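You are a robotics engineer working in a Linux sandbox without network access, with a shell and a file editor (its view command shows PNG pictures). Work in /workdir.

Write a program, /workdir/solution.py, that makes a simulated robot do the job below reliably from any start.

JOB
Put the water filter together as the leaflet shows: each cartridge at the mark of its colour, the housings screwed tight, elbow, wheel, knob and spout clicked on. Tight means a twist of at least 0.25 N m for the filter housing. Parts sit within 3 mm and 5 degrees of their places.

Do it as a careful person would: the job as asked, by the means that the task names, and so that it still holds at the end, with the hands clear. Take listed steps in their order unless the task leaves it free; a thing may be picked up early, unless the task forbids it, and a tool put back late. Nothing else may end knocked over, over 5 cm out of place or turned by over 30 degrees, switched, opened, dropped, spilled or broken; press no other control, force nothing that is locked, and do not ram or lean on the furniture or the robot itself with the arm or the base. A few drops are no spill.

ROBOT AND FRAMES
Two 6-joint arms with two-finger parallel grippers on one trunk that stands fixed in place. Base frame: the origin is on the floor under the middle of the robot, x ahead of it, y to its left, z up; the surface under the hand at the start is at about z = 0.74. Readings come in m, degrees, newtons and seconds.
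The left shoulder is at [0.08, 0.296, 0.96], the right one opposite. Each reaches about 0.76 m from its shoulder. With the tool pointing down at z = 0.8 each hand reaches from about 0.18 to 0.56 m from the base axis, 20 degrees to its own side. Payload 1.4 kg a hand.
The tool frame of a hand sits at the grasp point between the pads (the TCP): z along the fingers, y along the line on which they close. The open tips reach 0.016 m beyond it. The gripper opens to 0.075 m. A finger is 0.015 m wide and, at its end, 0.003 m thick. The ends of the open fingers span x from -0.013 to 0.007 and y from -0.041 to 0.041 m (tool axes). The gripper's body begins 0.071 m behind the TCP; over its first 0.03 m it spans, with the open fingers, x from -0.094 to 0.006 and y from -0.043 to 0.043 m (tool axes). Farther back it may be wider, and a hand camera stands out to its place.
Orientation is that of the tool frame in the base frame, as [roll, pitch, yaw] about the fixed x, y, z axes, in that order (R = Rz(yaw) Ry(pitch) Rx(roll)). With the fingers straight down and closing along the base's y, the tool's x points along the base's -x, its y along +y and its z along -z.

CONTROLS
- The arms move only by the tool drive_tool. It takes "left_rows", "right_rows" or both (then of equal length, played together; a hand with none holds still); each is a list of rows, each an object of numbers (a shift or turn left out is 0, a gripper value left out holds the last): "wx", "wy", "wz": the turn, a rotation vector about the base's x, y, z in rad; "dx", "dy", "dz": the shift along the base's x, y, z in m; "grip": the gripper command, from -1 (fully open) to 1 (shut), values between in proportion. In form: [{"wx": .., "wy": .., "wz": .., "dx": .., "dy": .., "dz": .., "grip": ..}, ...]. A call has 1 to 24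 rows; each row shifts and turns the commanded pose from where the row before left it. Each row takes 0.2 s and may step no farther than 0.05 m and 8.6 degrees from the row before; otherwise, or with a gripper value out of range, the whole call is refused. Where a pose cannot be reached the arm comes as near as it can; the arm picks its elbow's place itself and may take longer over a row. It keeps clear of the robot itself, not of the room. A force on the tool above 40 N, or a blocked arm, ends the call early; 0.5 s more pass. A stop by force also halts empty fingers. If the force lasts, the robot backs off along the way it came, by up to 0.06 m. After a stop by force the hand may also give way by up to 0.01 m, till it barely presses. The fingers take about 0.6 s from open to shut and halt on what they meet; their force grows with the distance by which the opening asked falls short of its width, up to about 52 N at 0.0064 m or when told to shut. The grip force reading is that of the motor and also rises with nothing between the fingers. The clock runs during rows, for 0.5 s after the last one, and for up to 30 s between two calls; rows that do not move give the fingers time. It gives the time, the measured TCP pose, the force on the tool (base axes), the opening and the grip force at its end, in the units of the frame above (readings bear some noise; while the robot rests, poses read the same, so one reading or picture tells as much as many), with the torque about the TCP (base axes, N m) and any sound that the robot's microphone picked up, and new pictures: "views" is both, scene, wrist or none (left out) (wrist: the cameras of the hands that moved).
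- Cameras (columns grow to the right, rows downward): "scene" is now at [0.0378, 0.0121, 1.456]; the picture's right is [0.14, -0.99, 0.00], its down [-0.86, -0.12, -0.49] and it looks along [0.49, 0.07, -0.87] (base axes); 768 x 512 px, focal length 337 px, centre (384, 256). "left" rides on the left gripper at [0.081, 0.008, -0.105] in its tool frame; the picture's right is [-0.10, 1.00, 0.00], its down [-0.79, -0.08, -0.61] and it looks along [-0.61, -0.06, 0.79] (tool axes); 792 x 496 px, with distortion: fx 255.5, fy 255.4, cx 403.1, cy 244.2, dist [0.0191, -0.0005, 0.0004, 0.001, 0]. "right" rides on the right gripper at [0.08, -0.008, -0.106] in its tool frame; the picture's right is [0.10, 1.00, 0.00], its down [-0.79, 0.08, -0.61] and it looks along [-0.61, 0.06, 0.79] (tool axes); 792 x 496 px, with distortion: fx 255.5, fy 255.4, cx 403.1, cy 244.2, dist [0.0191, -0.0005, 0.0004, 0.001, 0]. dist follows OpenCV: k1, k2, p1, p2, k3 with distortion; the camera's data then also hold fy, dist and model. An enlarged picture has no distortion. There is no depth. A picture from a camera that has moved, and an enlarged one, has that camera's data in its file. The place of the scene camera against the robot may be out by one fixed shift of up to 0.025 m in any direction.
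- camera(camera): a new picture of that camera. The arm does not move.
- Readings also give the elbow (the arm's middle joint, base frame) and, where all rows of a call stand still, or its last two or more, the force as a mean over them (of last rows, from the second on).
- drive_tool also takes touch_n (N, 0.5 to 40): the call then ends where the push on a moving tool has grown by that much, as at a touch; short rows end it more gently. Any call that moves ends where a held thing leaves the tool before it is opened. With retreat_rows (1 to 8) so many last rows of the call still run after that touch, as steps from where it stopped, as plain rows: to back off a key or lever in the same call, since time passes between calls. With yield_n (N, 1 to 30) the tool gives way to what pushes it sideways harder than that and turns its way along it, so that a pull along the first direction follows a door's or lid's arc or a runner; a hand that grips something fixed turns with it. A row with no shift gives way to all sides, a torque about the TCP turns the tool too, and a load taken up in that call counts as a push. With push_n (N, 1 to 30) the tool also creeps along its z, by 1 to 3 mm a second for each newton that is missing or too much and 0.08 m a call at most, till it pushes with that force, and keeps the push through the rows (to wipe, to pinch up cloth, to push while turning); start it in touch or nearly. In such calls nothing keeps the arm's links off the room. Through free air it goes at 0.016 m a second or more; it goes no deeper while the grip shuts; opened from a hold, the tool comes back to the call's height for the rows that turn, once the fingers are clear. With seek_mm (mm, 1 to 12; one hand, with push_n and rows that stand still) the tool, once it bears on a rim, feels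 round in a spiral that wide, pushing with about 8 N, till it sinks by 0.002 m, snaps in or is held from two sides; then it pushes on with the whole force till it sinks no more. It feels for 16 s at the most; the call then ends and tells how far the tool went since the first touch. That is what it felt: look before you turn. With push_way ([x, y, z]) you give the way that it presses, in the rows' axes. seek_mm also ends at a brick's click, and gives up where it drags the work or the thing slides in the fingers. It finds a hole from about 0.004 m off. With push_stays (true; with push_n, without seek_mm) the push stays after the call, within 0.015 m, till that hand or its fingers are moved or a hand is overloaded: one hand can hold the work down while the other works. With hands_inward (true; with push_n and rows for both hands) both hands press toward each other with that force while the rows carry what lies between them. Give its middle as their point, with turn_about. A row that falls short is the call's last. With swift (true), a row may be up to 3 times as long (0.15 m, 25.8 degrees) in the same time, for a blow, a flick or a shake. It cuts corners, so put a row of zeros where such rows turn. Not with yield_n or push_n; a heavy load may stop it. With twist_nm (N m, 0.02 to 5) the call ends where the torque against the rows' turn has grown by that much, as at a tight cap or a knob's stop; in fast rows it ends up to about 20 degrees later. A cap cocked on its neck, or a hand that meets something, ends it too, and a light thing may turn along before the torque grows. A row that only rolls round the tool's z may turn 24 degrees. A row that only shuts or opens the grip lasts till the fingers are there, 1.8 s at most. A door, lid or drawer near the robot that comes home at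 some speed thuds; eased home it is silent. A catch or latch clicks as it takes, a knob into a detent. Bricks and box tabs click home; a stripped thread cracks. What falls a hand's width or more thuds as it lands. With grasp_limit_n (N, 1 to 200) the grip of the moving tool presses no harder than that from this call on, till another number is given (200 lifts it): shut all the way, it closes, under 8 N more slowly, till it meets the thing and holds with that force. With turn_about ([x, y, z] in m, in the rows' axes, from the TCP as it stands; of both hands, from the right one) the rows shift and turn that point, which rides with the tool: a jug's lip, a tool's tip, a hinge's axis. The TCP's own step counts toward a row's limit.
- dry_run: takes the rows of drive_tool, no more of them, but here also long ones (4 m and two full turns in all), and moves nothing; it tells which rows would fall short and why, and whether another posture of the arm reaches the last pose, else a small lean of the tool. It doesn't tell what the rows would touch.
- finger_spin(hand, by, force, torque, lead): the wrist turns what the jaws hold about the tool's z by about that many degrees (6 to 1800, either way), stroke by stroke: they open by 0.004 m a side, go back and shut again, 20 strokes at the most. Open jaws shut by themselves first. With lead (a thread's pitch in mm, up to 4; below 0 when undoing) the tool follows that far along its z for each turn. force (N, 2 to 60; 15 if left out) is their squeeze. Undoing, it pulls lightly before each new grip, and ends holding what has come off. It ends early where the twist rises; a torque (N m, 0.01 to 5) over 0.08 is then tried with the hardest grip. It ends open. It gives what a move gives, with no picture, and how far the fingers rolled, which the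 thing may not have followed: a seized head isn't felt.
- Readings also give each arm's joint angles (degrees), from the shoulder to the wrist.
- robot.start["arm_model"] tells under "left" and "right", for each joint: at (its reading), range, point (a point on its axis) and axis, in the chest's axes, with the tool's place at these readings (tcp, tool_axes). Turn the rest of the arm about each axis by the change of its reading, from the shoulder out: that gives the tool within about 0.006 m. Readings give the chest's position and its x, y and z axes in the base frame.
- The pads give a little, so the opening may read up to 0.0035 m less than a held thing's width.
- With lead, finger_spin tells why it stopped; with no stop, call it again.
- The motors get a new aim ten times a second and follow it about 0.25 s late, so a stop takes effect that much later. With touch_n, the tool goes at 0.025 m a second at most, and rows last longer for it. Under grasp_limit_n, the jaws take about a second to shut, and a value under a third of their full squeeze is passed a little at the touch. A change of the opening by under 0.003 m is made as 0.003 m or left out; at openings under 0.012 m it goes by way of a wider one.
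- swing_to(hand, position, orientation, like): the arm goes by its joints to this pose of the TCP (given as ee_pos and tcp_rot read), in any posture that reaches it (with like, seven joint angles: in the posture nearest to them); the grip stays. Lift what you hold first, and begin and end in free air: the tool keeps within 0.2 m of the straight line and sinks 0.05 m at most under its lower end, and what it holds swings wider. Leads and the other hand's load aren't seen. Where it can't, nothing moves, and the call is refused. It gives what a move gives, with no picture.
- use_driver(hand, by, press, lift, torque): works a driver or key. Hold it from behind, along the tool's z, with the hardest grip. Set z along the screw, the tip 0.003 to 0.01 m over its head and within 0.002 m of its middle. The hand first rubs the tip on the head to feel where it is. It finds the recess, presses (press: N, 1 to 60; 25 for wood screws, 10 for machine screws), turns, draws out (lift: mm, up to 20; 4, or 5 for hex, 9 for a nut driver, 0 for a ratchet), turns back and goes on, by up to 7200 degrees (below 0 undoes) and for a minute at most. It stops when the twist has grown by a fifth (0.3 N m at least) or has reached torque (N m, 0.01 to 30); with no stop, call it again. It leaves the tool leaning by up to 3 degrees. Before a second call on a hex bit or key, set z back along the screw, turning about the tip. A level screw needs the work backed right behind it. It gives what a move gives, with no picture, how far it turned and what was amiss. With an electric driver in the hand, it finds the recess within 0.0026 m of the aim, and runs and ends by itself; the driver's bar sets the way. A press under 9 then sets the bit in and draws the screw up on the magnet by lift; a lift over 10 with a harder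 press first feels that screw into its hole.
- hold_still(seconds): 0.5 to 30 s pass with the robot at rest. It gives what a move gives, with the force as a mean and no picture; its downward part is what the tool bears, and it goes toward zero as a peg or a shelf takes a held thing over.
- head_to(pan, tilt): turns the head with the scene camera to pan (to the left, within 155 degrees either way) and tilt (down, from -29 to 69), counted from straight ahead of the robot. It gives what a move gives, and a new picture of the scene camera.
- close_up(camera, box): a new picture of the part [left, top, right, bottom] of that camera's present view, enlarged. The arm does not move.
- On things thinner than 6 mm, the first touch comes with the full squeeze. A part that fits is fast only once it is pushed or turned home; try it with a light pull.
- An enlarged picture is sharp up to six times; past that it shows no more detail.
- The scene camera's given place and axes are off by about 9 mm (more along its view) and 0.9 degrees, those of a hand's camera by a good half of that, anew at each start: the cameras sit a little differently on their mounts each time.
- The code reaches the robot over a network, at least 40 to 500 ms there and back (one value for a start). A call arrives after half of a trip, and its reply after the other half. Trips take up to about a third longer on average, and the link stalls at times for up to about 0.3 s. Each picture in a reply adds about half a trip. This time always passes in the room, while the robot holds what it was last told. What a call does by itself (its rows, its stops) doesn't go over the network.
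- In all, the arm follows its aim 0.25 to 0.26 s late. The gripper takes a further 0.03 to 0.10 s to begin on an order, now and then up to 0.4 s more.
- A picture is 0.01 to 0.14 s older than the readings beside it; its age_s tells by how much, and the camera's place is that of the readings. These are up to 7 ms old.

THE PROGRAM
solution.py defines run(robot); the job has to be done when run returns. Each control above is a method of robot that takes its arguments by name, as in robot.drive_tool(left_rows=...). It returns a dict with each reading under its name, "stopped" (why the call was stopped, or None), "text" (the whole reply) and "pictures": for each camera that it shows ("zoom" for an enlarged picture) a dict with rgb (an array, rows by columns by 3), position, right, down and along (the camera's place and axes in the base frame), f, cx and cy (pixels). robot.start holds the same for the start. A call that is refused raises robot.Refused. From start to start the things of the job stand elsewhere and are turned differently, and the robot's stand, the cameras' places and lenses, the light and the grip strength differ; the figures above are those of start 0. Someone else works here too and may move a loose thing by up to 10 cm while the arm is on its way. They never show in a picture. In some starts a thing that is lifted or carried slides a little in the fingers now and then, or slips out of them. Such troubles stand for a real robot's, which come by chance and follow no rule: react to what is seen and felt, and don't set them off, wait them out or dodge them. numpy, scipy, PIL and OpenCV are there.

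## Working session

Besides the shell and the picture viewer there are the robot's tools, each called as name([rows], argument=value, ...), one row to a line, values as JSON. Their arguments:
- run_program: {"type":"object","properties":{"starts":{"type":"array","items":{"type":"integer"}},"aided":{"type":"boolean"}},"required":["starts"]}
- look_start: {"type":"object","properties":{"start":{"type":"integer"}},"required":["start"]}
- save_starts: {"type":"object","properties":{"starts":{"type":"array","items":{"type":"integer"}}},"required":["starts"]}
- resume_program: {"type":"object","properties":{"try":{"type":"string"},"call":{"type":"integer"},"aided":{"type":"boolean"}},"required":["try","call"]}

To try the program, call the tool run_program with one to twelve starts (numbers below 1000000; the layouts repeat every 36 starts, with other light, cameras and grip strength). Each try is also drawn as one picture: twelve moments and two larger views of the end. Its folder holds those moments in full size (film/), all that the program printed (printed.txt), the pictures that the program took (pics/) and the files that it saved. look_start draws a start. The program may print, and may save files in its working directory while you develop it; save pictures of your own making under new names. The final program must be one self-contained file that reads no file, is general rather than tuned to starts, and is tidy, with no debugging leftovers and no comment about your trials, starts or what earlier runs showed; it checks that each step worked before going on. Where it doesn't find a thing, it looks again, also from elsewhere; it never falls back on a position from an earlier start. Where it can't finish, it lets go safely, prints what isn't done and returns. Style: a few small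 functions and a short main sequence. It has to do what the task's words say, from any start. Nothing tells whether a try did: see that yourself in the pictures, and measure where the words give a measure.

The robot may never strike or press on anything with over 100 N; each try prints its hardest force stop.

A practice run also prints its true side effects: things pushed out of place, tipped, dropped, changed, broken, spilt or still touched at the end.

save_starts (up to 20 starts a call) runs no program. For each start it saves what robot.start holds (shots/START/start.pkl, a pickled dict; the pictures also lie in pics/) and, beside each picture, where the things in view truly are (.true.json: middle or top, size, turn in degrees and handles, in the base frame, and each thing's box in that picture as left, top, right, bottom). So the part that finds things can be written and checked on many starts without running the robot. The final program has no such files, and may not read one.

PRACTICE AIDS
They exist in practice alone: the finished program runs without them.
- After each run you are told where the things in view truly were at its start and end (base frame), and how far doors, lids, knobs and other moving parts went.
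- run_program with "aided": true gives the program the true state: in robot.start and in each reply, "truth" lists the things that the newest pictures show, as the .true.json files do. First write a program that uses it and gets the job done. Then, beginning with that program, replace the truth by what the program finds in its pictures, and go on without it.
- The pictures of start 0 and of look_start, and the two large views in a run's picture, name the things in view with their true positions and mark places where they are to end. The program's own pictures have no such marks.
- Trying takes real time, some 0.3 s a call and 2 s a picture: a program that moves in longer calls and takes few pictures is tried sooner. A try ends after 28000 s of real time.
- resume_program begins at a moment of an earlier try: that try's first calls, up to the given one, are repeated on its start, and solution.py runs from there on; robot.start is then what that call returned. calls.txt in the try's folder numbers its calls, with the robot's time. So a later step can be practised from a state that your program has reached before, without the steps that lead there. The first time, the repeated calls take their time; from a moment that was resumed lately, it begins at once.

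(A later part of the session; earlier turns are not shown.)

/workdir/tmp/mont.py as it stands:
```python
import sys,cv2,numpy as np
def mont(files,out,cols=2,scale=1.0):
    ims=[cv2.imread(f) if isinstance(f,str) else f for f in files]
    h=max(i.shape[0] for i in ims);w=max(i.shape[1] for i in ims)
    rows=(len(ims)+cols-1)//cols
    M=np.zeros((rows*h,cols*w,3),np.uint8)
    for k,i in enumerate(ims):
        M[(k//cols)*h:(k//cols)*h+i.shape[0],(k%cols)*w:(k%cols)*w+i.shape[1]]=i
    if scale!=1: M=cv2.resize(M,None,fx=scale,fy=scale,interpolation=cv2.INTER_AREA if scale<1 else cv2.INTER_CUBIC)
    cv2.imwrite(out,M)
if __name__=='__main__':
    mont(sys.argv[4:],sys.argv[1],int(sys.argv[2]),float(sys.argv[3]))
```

```bash
cd /workdir; python3 - <<'E'
import json,pickle,collections
import numpy as np
D=collections.defaultdict(list)
for s in range(36):
    T={}
    for c in ['scene','left','right']:
        t=json.load(open(f'/workdir/shots/{s}/pics/000_{c}.true.json'))['things']
        for x in t:
            T[(x['name'],tuple(x['centre']))]=x
    b=[x for x in T.values() if x['name']=='filter base'][0]
    print(s,'base',b['centre'],b['yaw'],'H',[(x['centre'],x['yaw'],x['tilt']) for x in T.values() if x['name']=='filter housing'])
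    for x in T.values(): D[x['name']].append(x['centre']+x['size']+[x['yaw'],x['tilt']])
np.set_printoptions(precision=3,suppress=True,linewidth=200)
for k,v in D.items():
    v=np.array(v);print(k,len(v));print('  ',v.min(0));print('  ',v.max(0))
E
cat > solution.py <<'E'
import numpy as np
def run(robot):
    print(robot.start.get('truth'))
    r=robot.swing_to(hand='left',position=[0.15,0.55,1.05],orientation=[180,0,-120])
    print(r['text'])
    r=robot.swing_to(hand='right',position=[0.15,-0.55,1.05],orientation=[180,0,120])
    print(r['text'])
    r=robot.head_to(pan=0,tilt=50)
    print(r['text'])
    p=r['pictures']['scene']
    def proj(P):
        d=np.array(P)-p['position']
        return p['cx']+p['f']*d@p['right']/(d@p['along']),p['cy']+p['f']*d@p['down']/(d@p['along'])
    def cu(P,w):
        u,v=proj(P)
        r=robot.close_up(camera='scene',box=[int(u-w*.75),int(v-w/2),int(u+w*.75),int(v+w/2)])
        print(r['text'],{k:v for k,v in r['pictures']['zoom'].items() if k!='rgb'},r['pictures']['zoom']['rgb'].shape)
    cu([0.77,0.0,0.9],170)
    for y in (0.11,-0.11):
        for z in (0.98,0.84): cu([0.77,y,z],90)
    cu([0.534,-0.054,0.77],120)
    cu([0.534,0.05,0.77],60)
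    cu([0.534,-0.16,0.77],60)
    cu([0.41,0.28,0.75],50)
    cu([0.303,-0.03,0.75],90)
    cu([0.55,-0.4,0.8],120)
    cu([0.314,-0.235,0.75],40)
E
```

```text
0 base [0.539, 0.164, 0.769] -102.0 H [([0.453, -0.138, 0.768], -99.0, 90), ([0.311, -0.211, 0.768], -63.0, 90), ([0.504, -0.37, 0.768], -15.0, 90)]
1 base [0.595, 0.123, 0.769] 99.0 H [([0.419, -0.092, 0.768], -11.0, 90), ([0.314, -0.239, 0.768], 95.0, 90), ([0.465, -0.212, 0.768], 91.0, 90)]
2 base [0.534, 0.142, 0.769] -84.0 H [([0.485, -0.13, 0.768], 165.0, 90), ([0.325, -0.348, 0.768], 163.0, 90), ([0.548, -0.315, 0.768], 140.0, 90)]
3 base [0.534, -0.054, 0.769] -90.0 H [([0.475, -0.373, 0.768], 94.0, 90), ([0.256, -0.481, 0.768], 69.0, 90), ([0.5, -0.515, 0.768], -9.0, 90)]
4 base [0.487, 0.159, 0.769] -93.0 H [([0.368, -0.03, 0.8], -95.0, 0), ([0.271, -0.291, 0.768], -176.0, 90), ([0.275, -0.171, 0.768], 149.0, 90)]
5 base [0.591, -0.002, 0.769] -75.0 H [([0.542, -0.295, 0.8], -87.0, 0), ([0.38, -0.418, 0.768], -161.0, 90), ([0.51, -0.431, 0.768], -70.0, 90)]
6 base [0.567, 0.006, 0.769] 85.0 H [([0.647, -0.254, 0.8], -94.0, 0), ([0.363, -0.488, 0.768], -62.0, 90), ([0.469, -0.555, 0.768], 104.0, 90)]
7 base [0.56, -0.023, 0.769] 87.0 H [([0.408, -0.269, 0.768], -39.0, 90), ([0.285, -0.438, 0.768], -30.0, 90), ([0.455, -0.414, 0.768], -7.0, 90)]
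8 base [0.454, 0.112, 0.769] -91.0 H [([0.33, -0.175, 0.768], -80.0, 90), ([0.343, -0.363, 0.768], -125.0, 90), ([0.503, -0.213, 0.768], 103.0, 90)]
9 base [0.55, 0.118, 0.769] 74.0 H [([0.354, -0.13, 0.768], 105.0, 90), ([0.352, -0.283, 0.768], -72.0, 90), ([0.499, -0.268, 0.8], -96.0, 0)]
10 base [0.483, 0.144, 0.769] -103.0 H [([0.466, -0.125, 0.768], -16.0, 90), ([0.273, -0.166, 0.768], 169.0, 90), ([0.389, -0.28, 0.768], -24.0, 90)]
11 base [0.583, 0.119, 0.769] -88.0 H [([0.491, -0.188, 0.768], -107.0, 90), ([0.347, -0.285, 0.768], -125.0, 90), ([0.497, -0.349, 0.768], -168.0, 90)]
12 base [0.589, -0.028, 0.769] -97.0 H [([0.397, -0.223, 0.768], 77.0, 90), ([0.311, -0.336, 0.768], 97.0, 90), ([0.465, -0.38, 0.768], -82.0, 90)]
13 base [0.531, 0.1, 0.769] -101.0 H [([0.417, -0.191, 0.768], 69.0, 90), ([0.444, -0.442, 0.768], -131.0, 90), ([0.43, -0.296, 0.768], 31.0, 90)]
14 base [0.549, 0.043, 0.769] -96.0 H [([0.491, -0.253, 0.768], 140.0, 90), ([0.358, -0.393, 0.768], -61.0, 90), ([0.652, -0.455, 0.768], 79.0, 90)]
15 base [0.582, 0.105, 0.769] -80.0 H [([0.362, -0.15, 0.768], -163.0, 90), ([0.357, -0.267, 0.768], 4.0, 90), ([0.567, -0.294, 0.768], 1.0, 90)]
16 base [0.505, 0.041, 0.769] -90.0 H [([0.564, -0.261, 0.768], -95.0, 90), ([0.319, -0.29, 0.768], -164.0, 90), ([0.481, -0.472, 0.768], -164.0, 90)]
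17 base [0.63, -0.011, 0.769] -81.0 H [([0.466, -0.293, 0.768], 100.0, 90), ([0.398, -0.443, 0.768], -67.0, 90), ([0.67, -0.472, 0.768], 48.0, 90)]
18 base [0.575, 0.109, 0.769] -101.0 H [([0.549, -0.174, 0.768], -122.0, 90), ([0.349, -0.307, 0.768], -83.0, 90), ([0.53, -0.282, 0.768], 177.0, 90)]
19 base [0.512, -0.062, 0.769] -86.0 H [([0.411, -0.355, 0.768], -175.0, 90), ([0.31, -0.493, 0.768], -10.0, 90), ([0.442, -0.5, 0.768], 97.0, 90)]
20 base [0.495, 0.092, 0.769] -90.0 H [([0.351, -0.137, 0.768], -10.0, 90), ([0.332, -0.37, 0.768], 172.0, 90), ([0.41, -0.239, 0.768], 163.0, 90)]
21 base [0.545, 0.16, 0.769] -94.0 H [([0.345, -0.084, 0.768], -69.0, 90), ([0.276, -0.226, 0.768], -140.0, 90), ([0.542, -0.329, 0.768], -63.0, 90)]
22 base [0.503, 0.05, 0.769] -89.0 H [([0.358, -0.218, 0.768], 2.0, 90), ([0.258, -0.389, 0.768], 154.0, 90), ([0.472, -0.412, 0.768], -133.0, 90)]
23 base [0.479, 0.04, 0.769] -84.0 H [([0.385, -0.259, 0.768], -9.0, 90), ([0.305, -0.401, 0.768], 120.0, 90), ([0.416, -0.426, 0.768], -79.0, 90)]
24 base [0.505, 0.122, 0.769] -90.0 H [([0.452, -0.185, 0.768], -158.0, 90), ([0.326, -0.305, 0.768], 119.0, 90), ([0.46, -0.323, 0.768], -143.0, 90)]
25 base [0.517, 0.134, 0.769] -83.0 H [([0.455, -0.148, 0.768], 90.0, 90), ([0.309, -0.153, 0.768], 0.0, 90), ([0.366, -0.301, 0.768], -86.0, 90)]
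26 base [0.586, 0.104, 0.769] -91.0 H [([0.56, -0.192, 0.768], 21.0, 90), ([0.421, -0.221, 0.768], -60.0, 90), ([0.658, -0.352, 0.768], -149.0, 90)]
27 base [0.557, 0.12, 0.769] 97.0 H [([0.413, -0.186, 0.8], -111.0, 0), ([0.413, -0.321, 0.768], -18.0, 90), ([0.565, -0.31, 0.768], 132.0, 90)]
28 base [0.55, 0.1, 0.769] -90.0 H [([0.459, -0.169, 0.768], 9.0, 90), ([0.348, -0.318, 0.768], -8.0, 90), ([0.548, -0.424, 0.768], 159.0, 90)]
29 base [0.468, -0.012, 0.769] 77.0 H [([0.392, -0.299, 0.768], -96.0, 90), ([0.245, -0.305, 0.768], 137.0, 90), ([0.361, -0.438, 0.768], -20.0, 90)]
30 base [0.495, 0.142, 0.769] -90.0 H [([0.343, -0.168, 0.768], 171.0, 90), ([0.301, -0.343, 0.768], 147.0, 90), ([0.473, -0.309, 0.768], -94.0, 90)]
31 base [0.556, 0.16, 0.769] -97.0 H [([0.45, -0.127, 0.768], 146.0, 90), ([0.31, -0.249, 0.768], -160.0, 90), ([0.509, -0.268, 0.768], 96.0, 90)]
32 base [0.62, 0.054, 0.769] 84.0 H [([0.627, -0.212, 0.8], -77.0, 0), ([0.407, -0.329, 0.768], 169.0, 90), ([0.525, -0.353, 0.768], 34.0, 90)]
33 base [0.612, 0.028, 0.769] 87.0 H [([0.521, -0.257, 0.768], 107.0, 90), ([0.386, -0.28, 0.768], 26.0, 90), ([0.502, -0.441, 0.768], -155.0, 90)]
34 base [0.494, 0.079, 0.769] -87.0 H [([0.341, -0.168, 0.768], -23.0, 90), ([0.244, -0.296, 0.768], 151.0, 90), ([0.391, -0.393, 0.768], 85.0, 90)]
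35 base [0.554, -0.049, 0.769] -89.0 H [([0.406, -0.31, 0.768], -82.0, 90), ([0.34, -0.453, 0.768], -37.0, 90), ([0.535, -0.493, 0.768], 9.0, 90)]
filter base 36
   [   0.454   -0.062    0.769    0.4      0.12     0.059 -103.       0.   ]
   [ 0.63   0.164  0.769  0.4    0.12   0.059 99.     0.   ]
sealing ring 108
   [   0.237   -0.149    0.756    0.058    0.058    0.004 -108.       0.   ]
   [  0.487   0.301   0.756   0.058   0.058   0.004 -65.      0.   ]
sediment cartridge 36
   [   0.398    0.153    0.785    0.037    0.037    0.09  -179.       0.   ]
   [  0.787   0.451   0.785   0.037   0.037   0.09  179.      0.   ]
carbon cartridge 36
   [   0.364    0.285    0.785    0.037    0.037    0.09  -177.       0.   ]
   [  0.757   0.574   0.785   0.037   0.037   0.09  173.      0.   ]
mineral cartridge 36
   [   0.277    0.268    0.785    0.037    0.037    0.09  -176.       0.   ]
   [  0.581   0.6     0.785   0.037   0.037   0.09  166.      0.   ]
filter housing 108
   [   0.244   -0.555    0.768    0.057    0.057    0.12  -176.       0.   ]
   [  0.67   -0.03    0.8     0.057   0.057   0.12  177.     90.   ]
inlet elbow 36
   [   0.297    0.164    0.749    0.034    0.019    0.034 -169.      90.   ]
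   [  0.65    0.513   0.749   0.034   0.019   0.034 174.     90.   ]
month wheel 36
   [   0.218    0.126    0.746    0.028    0.028    0.013 -152.       0.   ]
   [  0.535   0.435   0.746   0.028   0.028   0.013 178.      0.   ]
flow knob 36
   [   0.22    -0.3      0.751    0.03     0.03     0.022 -175.       0.   ]
   [  0.469   0.057   0.751   0.03    0.03    0.022 145.      0.   ]
swan neck spout 36
   [  0.497  -0.413   0.829   0.018   0.093   0.17  -36.      4.   ]
   [ 0.762 -0.156  0.829  0.018  0.093  0.17  36.     4.   ]
seal rest 34
   [   0.24    -0.059    0.747    0.27     0.044    0.014 -108.       0.   ]
   [  0.478   0.213   0.747   0.27    0.044   0.014 -65.      0.   ]
spout block 26
   [   0.502   -0.374    0.757    0.08     0.08     0.034 -123.       0.   ]
   [  0.689  -0.115   0.757   0.08    0.08    0.034 -54.      0.   ]
water filter leaflet 1
   [  0.699   0.082   0.873   0.42    0.193   0.265 -91.      0.   ]
   [  0.699   0.082   0.873   0.42    0.193   0.265 -91.      0.   ]
```

run_program(starts=[3], aided=true)

```text
start 3: the program crashed; ended at 0 s after 1 calls; force stops 0; side effects: none; picture: runs/003_start3/film.png
truly, at the start (base frame, m): filter base middle [0.534, -0.054, 0.769], turned -90.0 degrees; sealing ring middle [0.321, 0.057, 0.756], turned -102.0 degrees; sediment cartridge middle [0.398, 0.162, 0.785], turned -159.0 degrees; sealing ring middle [0.303, -0.031, 0.756], turned -102.0 degrees; carbon cartridge middle [0.658, 0.319, 0.785], turned 18.0 degrees; sealing ring middle [0.285, -0.119, 0.756], turned -102.0 degrees; mineral cartridge middle [0.434, 0.369, 0.785], turned 78.0 degrees; filter housing middle [0.475, -0.373, 0.768], turned 94.0 degrees; filter housing middle [0.256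, -0.481, 0.768], turned 69.0 degrees; filter housing middle [0.5, -0.515, 0.768], turned -9.0 degrees; inlet elbow middle [0.435, 0.301, 0.749], turned 80.0 degrees; month wheel middle [0.381, 0.269, 0.746], turned -148.0 degrees; flow knob middle [0.314, -0.235, 0.751], turned -50.0 degrees; swan neck spout middle [0.617, -0.413, 0.829], turned 25.0 degrees; seal rest middle [0.303, -0.031, 0.747], turned -102.0 degrees; spout block middle [0.599, -0.374, 0.757], turned -65.0 degrees
truly, at the end (base frame, m): filter base middle [0.534, -0.054, 0.769], turned -90.0 degrees; sealing ring middle [0.321, 0.057, 0.756], turned -102.0 degrees; sediment cartridge middle [0.398, 0.162, 0.785], turned -159.0 degrees; sealing ring middle [0.303, -0.031, 0.756], turned -102.0 degrees; carbon cartridge middle [0.658, 0.319, 0.785], turned 18.0 degrees; sealing ring middle [0.285, -0.119, 0.756], turned -102.0 degrees; mineral cartridge middle [0.434, 0.369, 0.785], turned 78.0 degrees; filter housing middle [0.475, -0.373, 0.768], turned 94.0 degrees; filter housing middle [0.256, -0.481, 0.768], turned 69.0 degrees; filter housing middle [0.5, -0.515, 0.768], turned -9.0 degrees; inlet elbow middle [0.435, 0.301, 0.749], turned 80.0 degrees; month wheel middle [0.381, 0.269, 0.746], turned -148.0 degrees; flow knob middle [0.314, -0.235, 0.751], turned -50.0 degrees; swan neck spout middle [0.617, -0.413, 0.829], turned 25.0 degrees; seal rest middle [0.303, -0.031, 0.747], turned -102.0 degrees; spout block middle [0.599, -0.374, 0.757], turned -65.0 degrees
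3]}, {'name': 'sealing ring', 'centre': [0.303, -0.031, 0.756], 'size': [0.058, 0.058, 0.004], 'yaw': -102.0, 'tilt': 0, 'foot_top_z': [0.754, 0.758]}, {'name': 'carbon cartridge', 'centre': [0.658, 0.319, 0.785], 'size': [0.037, 0.037, 0.09], 'yaw': 18.0, 'tilt': 0, 'foot_top_z': [0.74, 0.83]}, {'name': 'sealing ring', 'centre': [0.285, -0.119, 0.756], 'size': [0.058, 0.058, 0.004], 'yaw': -102.0, 'tilt': 0, 'foot_top_z': [0.754, 0.758]}, {'name': 'mineral cartridge', 'centre': [0.434, 0.369, 0.785], 'size': [0.037, 0.037, 0.09], 'yaw': 78.0, 'tilt': 0, 'foot_top_z': [0.74, 0.83]}, {'name': 'filter housing', 'centre': [0.475, -0.373, 0.768], 'size': [0.057, 0.057, 0.12], 'yaw': 94.0, 'tilt': 90, 'foot_top_z': [0.739, 0.797]}, {'name': 'filter housing', 'centre': [0.256, -0.481, 0.768], 'size': [0.057, 0.057, 0.12], 'yaw': 69.0, 'tilt': 90, 'foot_top_z': [0.739, 0.797]}, {'name': 'filter housing', 'centre': [0.5, -0.515, 0.768], 'size': [0.057, 0.057, 0.12], 'yaw': -9.0, 'tilt': 90, 'foot_top_z': [0.739, 0.797]}, {'name': 'inlet elbow', 'centre': [0.435, 0.301, 0.749], 'size': [0.034, 0.019, 0.034], 'yaw': 80.0, 'tilt': 90, 'foot_top_z': [0.738, 0.76]}, {'name': 'month wheel', 'centre': [0.381, 0.269, 0.746], 'size': [0.028, 0.028, 0.013], 'yaw': -148.0, 'tilt': 0, 'foot_top_z': [0.74, 0.753]}, {'name': 'flow knob', 'centre': [0.314, -0.235, 0.751], 'size': [0.03, 0.03, 0.022], 'yaw': -50.0, 'tilt': 0, 'foot_top_z': [0.74, 0.762]}, {'name': 'swan neck spout', 'centre': [0.617, -0.413, 0.829], 'size': [0.018, 0.093, 0.17], 'yaw': 25.0, 'tilt': 4, 'foot_top_z': [0.741, 0.917]}, {'name': 'seal rest', 'centre': [0.303, -0.031, 0.747], 'size': [0.27, 0.044, 0.014], 'yaw': -102.0, 'tilt': 0, 'foot_top_z': [0.74, 0.754]}, {'name': 'spout block', 'centre': [0.599, -0.374, 0.757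], 'size': [0.08, 0.08, 0.034], 'yaw': -65.0, 'tilt': 0, 'foot_top_z': [0.74, 0.774]}]
Traceback (most recent call last):
  File "solution.py", line 4, in run
    r=robot.swing_to(hand='left',position=[0.15,0.55,1.05],orientation=[180,0,-120])
Refused: it found no way there; nothing moved
```

```bash
cd /workdir; cat > kin.py <<'E'
import numpy as np, pickle
from scipy.spatial.transform import Rotation as Rot
class Arm:
    def __init__(s,m,chest):
        idx=[0,1,3,4,5,6]
        s.at=np.radians(m['at'])[idx]; s.rng=np.radians(m['range'])[idx]
        s.pt=np.array(m['point'])[idx]+chest; s.ax=np.array(m['axis'])[idx]
        s.ax/=np.linalg.norm(s.ax,axis=1)[:,None]
        s.tcp=np.array(m['tcp'])+chest; s.R=np.array(m['tool_axes']).T
    def fk(s,q,jac=False):
        R=np.eye(3);t=np.zeros(3);A=[];P=[]
        for i in range(6):
            A.append(R@s.ax[i]);P.append(R@s.pt[i]+t)
            Ri=Rot.from_rotvec(s.ax[i]*(q[i]-s.at[i])).as_matrix()
            t=R@(s.pt[i]-Ri@s.pt[i])+t;R=R@Ri
        p=R@s.tcp+t;R=R@s.R
        if jac:
            A=np.array(A);P=np.array(P)
            return p,R,np.vstack([np.cross(A,p-P).T,A.T]),P
        return p,R
E
python3 - <<'E'
import sys;sys.path.insert(0,'/workdir')
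from kin import *
np.set_printoptions(precision=4,suppress=True,linewidth=200)
for k in (0,3,5,11):
  s=pickle.load(open(f'/workdir/shots/{k}/start.pkl','rb'))
  for h in ('left','right'):
    a=Arm(s['arm_model'][h],np.array(s['chest position']))
    p,R,J,P=a.fk(np.radians([0,0,90,0,90,0]),True)
    print(h,p);print(R);print(P);print(J[3:].T)
    if k: break
E
cat > solution.py <<'E'
import numpy as np
def run(robot):
    r=robot.swing_to(hand='left',position=[0.12,0.58,0.98],orientation=[180,0,-100])
    print(r['text'])
    r=robot.swing_to(hand='right',position=[0.12,-0.58,0.98],orientation=[180,0,100])
    print(r['text'])
    r=robot.head_to(pan=0,tilt=50)
    print(r['text'])
    p=r['pictures']['scene']
    def proj(P):
        d=np.array(P)-p['position']
        return p['cx']+p['f']*d@p['right']/(d@p['along']),p['cy']+p['f']*d@p['down']/(d@p['along'])
    def cu(P,w):
        u,v=proj(P)
        r=robot.close_up(camera='scene',box=[int(u-w*.75),int(v-w/2),int(u+w*.75),int(v+w/2)])
        print(r['text'],{k:v for k,v in r['pictures']['zoom'].items() if k!='rgb'},r['pictures']['zoom']['rgb'].shape)
    cu([0.77,0.0,0.9],170)
    for y in (0.11,-0.11):
        for z in (0.98,0.84): cu([0.77,y,z],90)
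    cu([0.534,-0.054,0.77],120)
    cu([0.534,0.05,0.77],60)
    cu([0.534,-0.16,0.77],60)
    cu([0.41,0.28,0.75],50)
    cu([0.303,-0.03,0.75],90)
    cu([0.55,-0.4,0.8],120)
    cu([0.314,-0.235,0.75],40)
E
```

```text
left [0.5653 0.3    1.24  ]
[[ 0.0002 -0.0001  1.    ]
 [ 0.0001  1.      0.0001]
 [-1.      0.0001  0.0002]]
[[0.06   0.3    0.919 ]
 [0.08   0.3    0.9599]
 [0.08   0.2999 1.2239]
 [0.3249 0.2999 1.2839]
 [0.3989 0.3    1.3234]
 [0.4342 0.3    1.284 ]]
[[ 0.      0.     -1.    ]
 [ 0.      1.      0.    ]
 [ 0.      1.      0.    ]
 [ 0.      1.      0.    ]
 [-0.0002  0.      1.    ]
 [-1.     -0.0001 -0.0002]]
right [ 0.5653 -0.3001  1.2399]
[[ 0.0001 -0.0001  1.    ]
 [-0.      1.      0.0001]
 [-1.     -0.      0.0001]]
[[ 0.06   -0.3     0.919 ]
 [ 0.08   -0.2999  0.9599]
 [ 0.08   -0.2999  1.2239]
 [ 0.325  -0.3     1.2839]
 [ 0.399  -0.3     1.3235]
 [ 0.4343 -0.3001  1.2839]]
[[ 0.      0.      1.    ]
 [ 0.0001  1.      0.    ]
 [ 0.0001  1.     -0.    ]
 [ 0.0001  1.     -0.    ]
 [ 0.0002 -0.     -1.    ]
 [ 1.      0.0001  0.0001]]
left [0.5652 0.3001 1.2399]
[[-0.0001 -0.0001  1.    ]
 [-0.      1.      0.0001]
 [-1.      0.     -0.    ]]
[[0.0599 0.3001 0.919 ]
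 [0.0799 0.3    0.9599]
 [0.0799 0.3001 1.2239]
 [0.3249 0.3    1.2839]
 [0.3989 0.3001 1.3234]
 [0.4342 0.3001 1.2839]]
[[ 0.      0.     -1.    ]
 [-0.      1.      0.    ]
 [-0.      1.      0.    ]
 [-0.      1.      0.    ]
 [ 0.0001 -0.0001  1.    ]
 [-1.     -0.0001  0.    ]]
left [0.5653 0.3003 1.2401]
[[-0.0001 -0.0001  1.    ]
 [ 0.0001  1.      0.0001]
 [-1.      0.0001 -0.0001]]
[[0.06   0.3002 0.9192]
 [0.08   0.3002 0.9601]
 [0.08   0.3002 1.2241]
 [0.325  0.3002 1.2841]
 [0.399  0.3003 1.3236]
 [0.4343 0.3002 1.2841]]
[[ 0.      0.     -1.    ]
 [-0.0001  1.      0.    ]
 [-0.0001  1.     -0.    ]
 [-0.0001  1.     -0.    ]
 [ 0.0001  0.      1.    ]
 [-1.     -0.0001  0.0001]]
left [0.5654 0.3001 1.2401]
[[-0.0001 -0.0001  1.    ]
 [-0.0001  1.      0.0001]
 [-1.     -0.0001 -0.0002]]
[[0.06   0.3001 0.9192]
 [0.08   0.3    0.9601]
 [0.08   0.3001 1.2241]
 [0.325  0.3001 1.2841]
 [0.3991 0.3001 1.3236]
 [0.4343 0.3001 1.2841]]
[[ 0.      0.     -1.    ]
 [ 0.      1.      0.    ]
 [ 0.      1.      0.    ]
 [ 0.      1.      0.    ]
 [ 0.0002  0.0001  1.    ]
 [-1.     -0.0001  0.0002]]
```

run_program(starts=[3], aided=true)

```text
start 3: the program ran to its end; ended at 10 s after 15 calls; force stops 0; side effects: none; picture: runs/004_start3/film.png
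truly, at the start (base frame, m): filter base middle [0.534, -0.054, 0.769], turned -90.0 degrees; sealing ring middle [0.321, 0.057, 0.756], turned -102.0 degrees; sediment cartridge middle [0.398, 0.162, 0.785], turned -159.0 degrees; sealing ring middle [0.303, -0.031, 0.756], turned -102.0 degrees; carbon cartridge middle [0.658, 0.319, 0.785], turned 18.0 degrees; sealing ring middle [0.285, -0.119, 0.756], turned -102.0 degrees; mineral cartridge middle [0.434, 0.369, 0.785], turned 78.0 degrees; filter housing middle [0.475, -0.373, 0.768], turned 94.0 degrees; filter housing middle [0.256, -0.481, 0.768], turned 69.0 degrees; filter housing middle [0.5, -0.515, 0.768], turned -9.0 degrees; inlet elbow middle [0.435, 0.301, 0.749], turned 80.0 degrees; month wheel middle [0.381, 0.269, 0.746], turned -148.0 degrees; flow knob middle [0.314, -0.235, 0.751], turned -50.0 degrees; swan neck spout middle [0.617, -0.413, 0.829], turned 25.0 degrees; seal rest middle [0.303, -0.031, 0.747], turned -102.0 degrees; spout block middle [0.599, -0.374, 0.757], turned -65.0 degrees
truly, at the end (base frame, m): filter base middle [0.534, -0.054, 0.769], turned -90.0 degrees; sealing ring middle [0.321, 0.057, 0.756], turned -102.0 degrees; sediment cartridge middle [0.398, 0.162, 0.785], turned -159.0 degrees; sealing ring middle [0.303, -0.031, 0.756], turned -102.0 degrees; carbon cartridge middle [0.658, 0.319, 0.785], turned 18.0 degrees; sealing ring middle [0.285, -0.119, 0.756], turned -102.0 degrees; mineral cartridge middle [0.434, 0.369, 0.785], turned 78.0 degrees; filter housing middle [0.475, -0.373, 0.768], turned 94.0 degrees; filter housing middle [0.256, -0.481, 0.768], turned 69.0 degrees; filter housing middle [0.5, -0.515, 0.768], turned -9.0 degrees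; inlet elbow middle [0.435, 0.301, 0.749], turned 80.0 degrees; month wheel middle [0.381, 0.269, 0.746], turned -148.0 degrees; flow knob middle [0.314, -0.235, 0.751], turned -50.0 degrees; swan neck spout middle [0.617, -0.413, 0.829], turned 25.0 degrees
ight': array([ 6.e-04, -1.e+00,  0.e+00]), 'down': array([-7.663e-01, -5.000e-04, -6.425e-01]), 'along': array([ 6.425e-01,  4.000e-04, -7.663e-01]), 'f': 1728.7, 'cx': 182.0, 'cy': 517.7, 'age_s': 0.076} (512, 768, 3)
4.27 times; it has an f, cx and cy of its own {'position': array([5.5200e-02, 1.0000e-04, 1.4731e+00]), 'right': array([ 6.e-04, -1.e+00,  0.e+00]), 'down': array([-7.663e-01, -5.000e-04, -6.425e-01]), 'along': array([ 6.425e-01,  4.000e-04, -7.663e-01]), 'f': 1296.5, 'cx': 302.9, 'cy': 128.0, 'age_s': 0.081} (512, 768, 3)
8.53 times; it has an f, cx and cy of its own {'position': array([5.5200e-02, 1.0000e-04, 1.4731e+00]), 'right': array([ 6.e-04, -1.e+00,  0.e+00]), 'down': array([-7.663e-01, -5.000e-04, -6.425e-01]), 'along': array([ 6.425e-01,  4.000e-04, -7.663e-01]), 'f': 2593.0, 'cx': 537.6, 'cy': 0.0, 'age_s': 0.083} (512, 768, 3)
8.53 times; it has an f, cx and cy of its own {'position': array([5.5200e-02, 1.0000e-04, 1.4731e+00]), 'right': array([ 6.e-04, -1.e+00,  0.e+00]), 'down': array([-7.663e-01, -5.000e-04, -6.425e-01]), 'along': array([ 6.425e-01,  4.000e-04, -7.663e-01]), 'f': 2593.0, 'cx': -102.4, 'cy': 0.0, 'age_s': 0.078} (512, 768, 3)
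10.24 times; it has an f, cx and cy of its own {'position': array([5.5200e-02, 1.0000e-04, 1.4731e+00]), 'right': array([ 6.e-04, -1.e+00,  0.e+00]), 'down': array([-7.663e-01, -5.000e-04, -6.425e-01]), 'along': array([ 6.425e-01,  4.000e-04, -7.663e-01]), 'f': 3111.6, 'cx': 1505.3, 'cy': -501.8, 'age_s': 0.086} (512, 768, 3)
5.69 times; it has an f, cx and cy of its own {'position': array([5.5200e-02, 1.0000e-04, 1.4731e+00]), 'right': array([ 6.e-04, -1.e+00,  0.e+00]), 'down': array([-7.663e-01, -5.000e-04, -6.425e-01]), 'along': array([ 6.425e-01,  4.000e-04, -7.663e-01]), 'f': 1728.7, 'cx': 312.9, 'cy': -403.9, 'age_s': 0.092} (512, 768, 3)
4.27 times; it has an f, cx and cy of its own {'position': array([5.5200e-02, 1.0000e-04, 1.4731e+00]), 'right': array([ 6.e-04, -1.e+00,  0.e+00]), 'down': array([-7.663e-01, -5.000e-04, -6.425e-01]), 'along': array([ 6.425e-01,  4.000e-04, -7.663e-01]), 'f': 1296.5, 'cx': -234.7, 'cy': 174.9, 'age_s': 0.083} (512, 768, 3)
12.80 times; it has an f, cx and cy of its own {'position': array([5.5200e-02, 1.0000e-04, 1.4731e+00]), 'right': array([ 6.e-04, -1.e+00,  0.e+00]), 'down': array([-7.663e-01, -5.000e-04, -6.425e-01]), 'along': array([ 6.425e-01,  4.000e-04, -7.663e-01]), 'f': 3889.5, 'cx': -883.2, 'cy': -1177.6, 'age_s': 0.065} (512, 768, 3)
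```

```bash
cd /workdir; ls -R runs/004_start3; cat runs/004_start3/calls.txt; head -c 5000 runs/004_start3/printed.txt; cd runs/004_start3/pics; Z=($(ls *zoom.png)); python3 /workdir/tmp/mont.py /workdir/tmp/m.png 2 1 ${Z[@]:0:5} $(ls *scene.png | tail -1);  python3 /workdir/tmp/mont.py /workdir/tmp/m2.png 2 1 ${Z[@]:5:7}
```

```text
runs/004_start3:
calls.txt
film
film.png
pics
printed.txt
solution.py

runs/004_start3/film:
00_0s.png
01_0s.png
02_0s.png
03_5s.png
04_5s.png
05_5s.png
06_5s.png
07_5s.png
08_5s.png
09_10s.png
10_10s.png
11_10s.png

runs/004_start3/pics:
000_left.json
000_left.png
000_right.json
000_right.png
000_scene.json
000_scene.png
003_scene.json
003_scene.png
004_zoom.json
004_zoom.png
005_zoom.json
005_zoom.png
006_zoom.json
006_zoom.png
007_zoom.json
007_zoom.png
008_zoom.json
008_zoom.png
009_zoom.json
009_zoom.png
010_zoom.json
010_zoom.png
011_zoom.json
011_zoom.png
012_zoom.json
012_zoom.png
013_zoom.json
013_zoom.png
014_zoom.json
014_zoom.png
015_zoom.json
015_zoom.png
1 1.5 s swing_to
2 3.5 s swing_to
3 4.8 s head_to
4 5.2 s close_up
5 5.6 s close_up
6 6.0 s close_up
7 6.4 s close_up
8 6.8 s close_up
9 7.1 s close_up
10 7.5 s close_up
11 7.9 s close_up
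12 8.3 s close_up
13 8.7 s close_up
14 9.1 s close_up
15 9.5 s close_up
time_s: 1.5
left_ee_pos: [0.1197, 0.5806, 0.98]
left_tcp_rot: [179.7, 0.4, -100.2]
left_ft_force: [-0.8, -1.3, -0.7]
left_ft_torque: [0.06, 0.02, 0.01]
left_gripper_width: 0.075
left_gripper_force: 0.0
left_joint angles: [-78.0, 12.4, 0.0, 90.7, 76.5, 90.4, 1.8]
left_elbow: [0.076, 0.375, 1.218]
right_ee_pos: [0.3144, -0.24, 1.0057]
right_tcp_rot: [179.5, 0.4, 179.9]
right_ft_force: [0.3, -0.2, 0.4]
right_ft_torque: [-0.04, 0.0, -0.02]
right_gripper_width: 0.075
right_gripper_force: 0.1
right_joint angles: [11.2, 6.8, 0.0, 91.5, 81.2, 89.6, 11.3]
right_elbow: [0.11, -0.2901, 1.2219]
chest position: [-0.0001, 0.0001, 0.9599]
chest axes: [[1.0, 0.0001, 0.0], [-0.0001, 1.0, 0.0], [0.0, 0.0, 1.0]]
head pan, tilt: [-8.7, 60.7]
time_s: 3.5
left_ee_pos: [0.1195, 0.5804, 0.9801]
left_tcp_rot: [179.6, 0.4, -100.2]
left_ft_force: [-0.4, -0.4, 1.0]
left_ft_torque: [0.0, 0.0, 0.03]
left_gripper_width: 0.075
left_gripper_force: 0.1
left_joint angles: [-78.0, 12.4, 0.0, 90.7, 76.5, 90.4, 1.8]
left_elbow: [0.076, 0.375, 1.218]
right_ee_pos: [0.1204, -0.5807, 0.9796]
right_tcp_rot: [-179.9, 0.1, 100.0]
right_ft_force: [-0.3, -1.6, 0.7]
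right_ft_torque: [0.02, 0.05, 0.01]
right_gripper_width: 0.075
right_gripper_force: 0.1
right_joint angles: [-78.0, 12.8, 0.0, 90.4, 76.7, 90.2, 2.0]
right_elbow: [0.076, -0.3771, 1.2171]
chest position: [-0.0001, 0.0001, 0.9599]
chest axes: [[1.0, -0.0002, 0.0], [0.0002, 1.0, 0.0], [0.0, 0.0, 1.0]]
head pan, tilt: [-8.7, 60.7]
time_s: 4.8
left_ee_pos: [0.1195, 0.5804, 0.9801]
left_tcp_rot: [179.6, 0.4, -100.2]
left_ft_force: [0.3, 0.0, -1.1]
left_ft_torque: [0.04, 0.0, 0.03]
left_gripper_width: 0.075
left_gripper_force: 0.0
left_joint angles: [-78.0, 12.4, 0.0, 90.7, 76.5, 90.4, 1.8]
left_elbow: [0.076, 0.375, 1.218]
right_ee_pos: [0.1204, -0.5805, 0.9795]
right_tcp_rot: [-179.8, 0.0, 100.0]
right_ft_force: [0.1, -0.2, -0.4]
right_ft_torque: [0.01, 0.01, -0.02]
right_gripper_width: 0.075
right_gripper_force: 0.0
right_joint angles: [-78.0, 12.8, 0.0, 90.4, 76.8, 90.2, 2.0]
right_elbow: [0.076, -0.3771, 1.2171]
chest position: [-0.0001, 0.0001, 0.9599]
chest axes: [[1.0, 0.0, 0.0], [0.0, 1.0, 0.0], [0.0, 0.0, 1.0]]
head pan, tilt: [0.0, 50.0]
3.01 times; it has an f, cx and cy of its own {'position': array([5.5200e-02, 1.0000e-04, 1.4731e+00]), 'right': array([ 6.e-04, -1.e+00,  0.e+00]), 'down': array([-7.663e-01, -5.000e-04, -6.425e-01]), 'along': array([ 6.425e-01,  4.000e-04, -7.663e-01]), 'f': 915.2, 'cx': 385.5, 'cy': 439.7, 'age_s': 0.072} (512, 768, 3)
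5.69 times; it has an f, cx and cy of its own {'position': array([5.5200e-02, 1.0000e-04, 1.4731e+00]), 'right': array([ 6.e-04, -1.e+00,  0.e+00]), 'down': array([-7.663e-01, -5.000e-04, -6.425e-01]), 'along': array([ 6.425e-01,  4.000e-04, -7.663e-01]), 'f': 1728.7, 'cx': 614.4, 'cy': 733.9, 'age_s': 0.067} (512, 768, 3)
5.69 times; it has an f, cx and cy of its own {'position': array([5.5200e-02, 1.0000e-04, 1.4731e+00]), 'right': array([ 6.e-04, -1.e+00,  0.e+00]), 'down': array([-7.663e-01, -5.000e-04, -6.425e-01]), 'along': array([ 6.425e-01,  4.000e-04, -7.663e-01]), 'f': 1728.7, 'cx': 586.0, 'cy': 517.7, 'age_s': 0.082} (512, 768, 3)
5.69 times; it has an f, cx and cy of its own {'position': array([5.5200e-02, 1.0000e-04, 1.4731e+00]), 'right': array([ 6.e-04, -1.e+00,  0.e+00]), 'down': array([-7.663e-01, -5.000e-04, -6.425e-01]), 'along': array([ 6.425e-01,  4.000e-04, -7.663e-01]), 'f': 1728.7, 'cx': 159.3, 'cy': 733.9, 'age_s': 0.084} (512, 768, 3)
5.69 times; it has an f, cx and cy of its own {'position': array([5.5200e-02, 1.0000e-04, 1.4731e+00]), 'right': array([ 6.e-04, -1.e+00,  0.e+00]), 'down': array([-7.663e-01, -5.000e-04, -6.425e-01]), 'along': array([ 6.425e-01,  4.000e-04, -7.663e-01]), 'f': 1728.7, 'cx': 182.0, 'cy': 517.7, 'age_s': 0.076} (512, 768, 3)
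4.27 times; it has an f, cx and cy of its own {'position': array([5.5200e-02, 1.0000e-04, 1.4731e+00]), 'right': array([ 6.e-04, -1.e+00,  0.e+00]), 'down': array([-7.663e-01, -5.000e-04, -6.425e-01]), 'along': array([ 6.425e-01,  4.000e-04, -7.663e-01]), 'f': 1296.5, 'cx': 302.9, 'cy': 128.0, 'age_s': 0.081} (512, 768, 3)
8.53 times; it has an f, cx and cy of its own {'position': array([5.5200e-02, 1.0000e-04, 1.4731e+00]), 'right': array([ 6.e-04, -1.e+00,  0.e+00]), 'down': array([-7.663e-01, -5.000e-04, -6.425e-01]), 'along': array([ 6.425e-01,  4.000e-04, -7.663e-01]), 'f': 2593.0, 'cx': 537.6, 'cy': 0.0, 'age_s': 0.083} (512, 768, 3)
8.53 times; it has an f, cx and cy of its own {'position': array([5.5200e-02, 1.0000e-04, 1.4731e+00]), 'right': array([ 6.e-04, -1.e+00,  0.e+00]), 'down': array([-7.663e-01, -5.000e-04, -6.425e-01]), 'along': array([ 6.425e-01,  4.000e-04, -7.663e-01]), 'f': 2593.0, 'cx': -102.4, 'cy': 0.0, 'age_s': 0.078} (512, 768, 3)
10.24 times; it has an f, cx and cy of its own {'position': array([5.5200e-02, 1.0000e-04, 1.4731e+00]), 'right': array([ 6.e-04, -1.e+00,  0.e+00]), 'down': array([-7.663e-01, -5.000e-04, -6.425e-01]), 'alo
```

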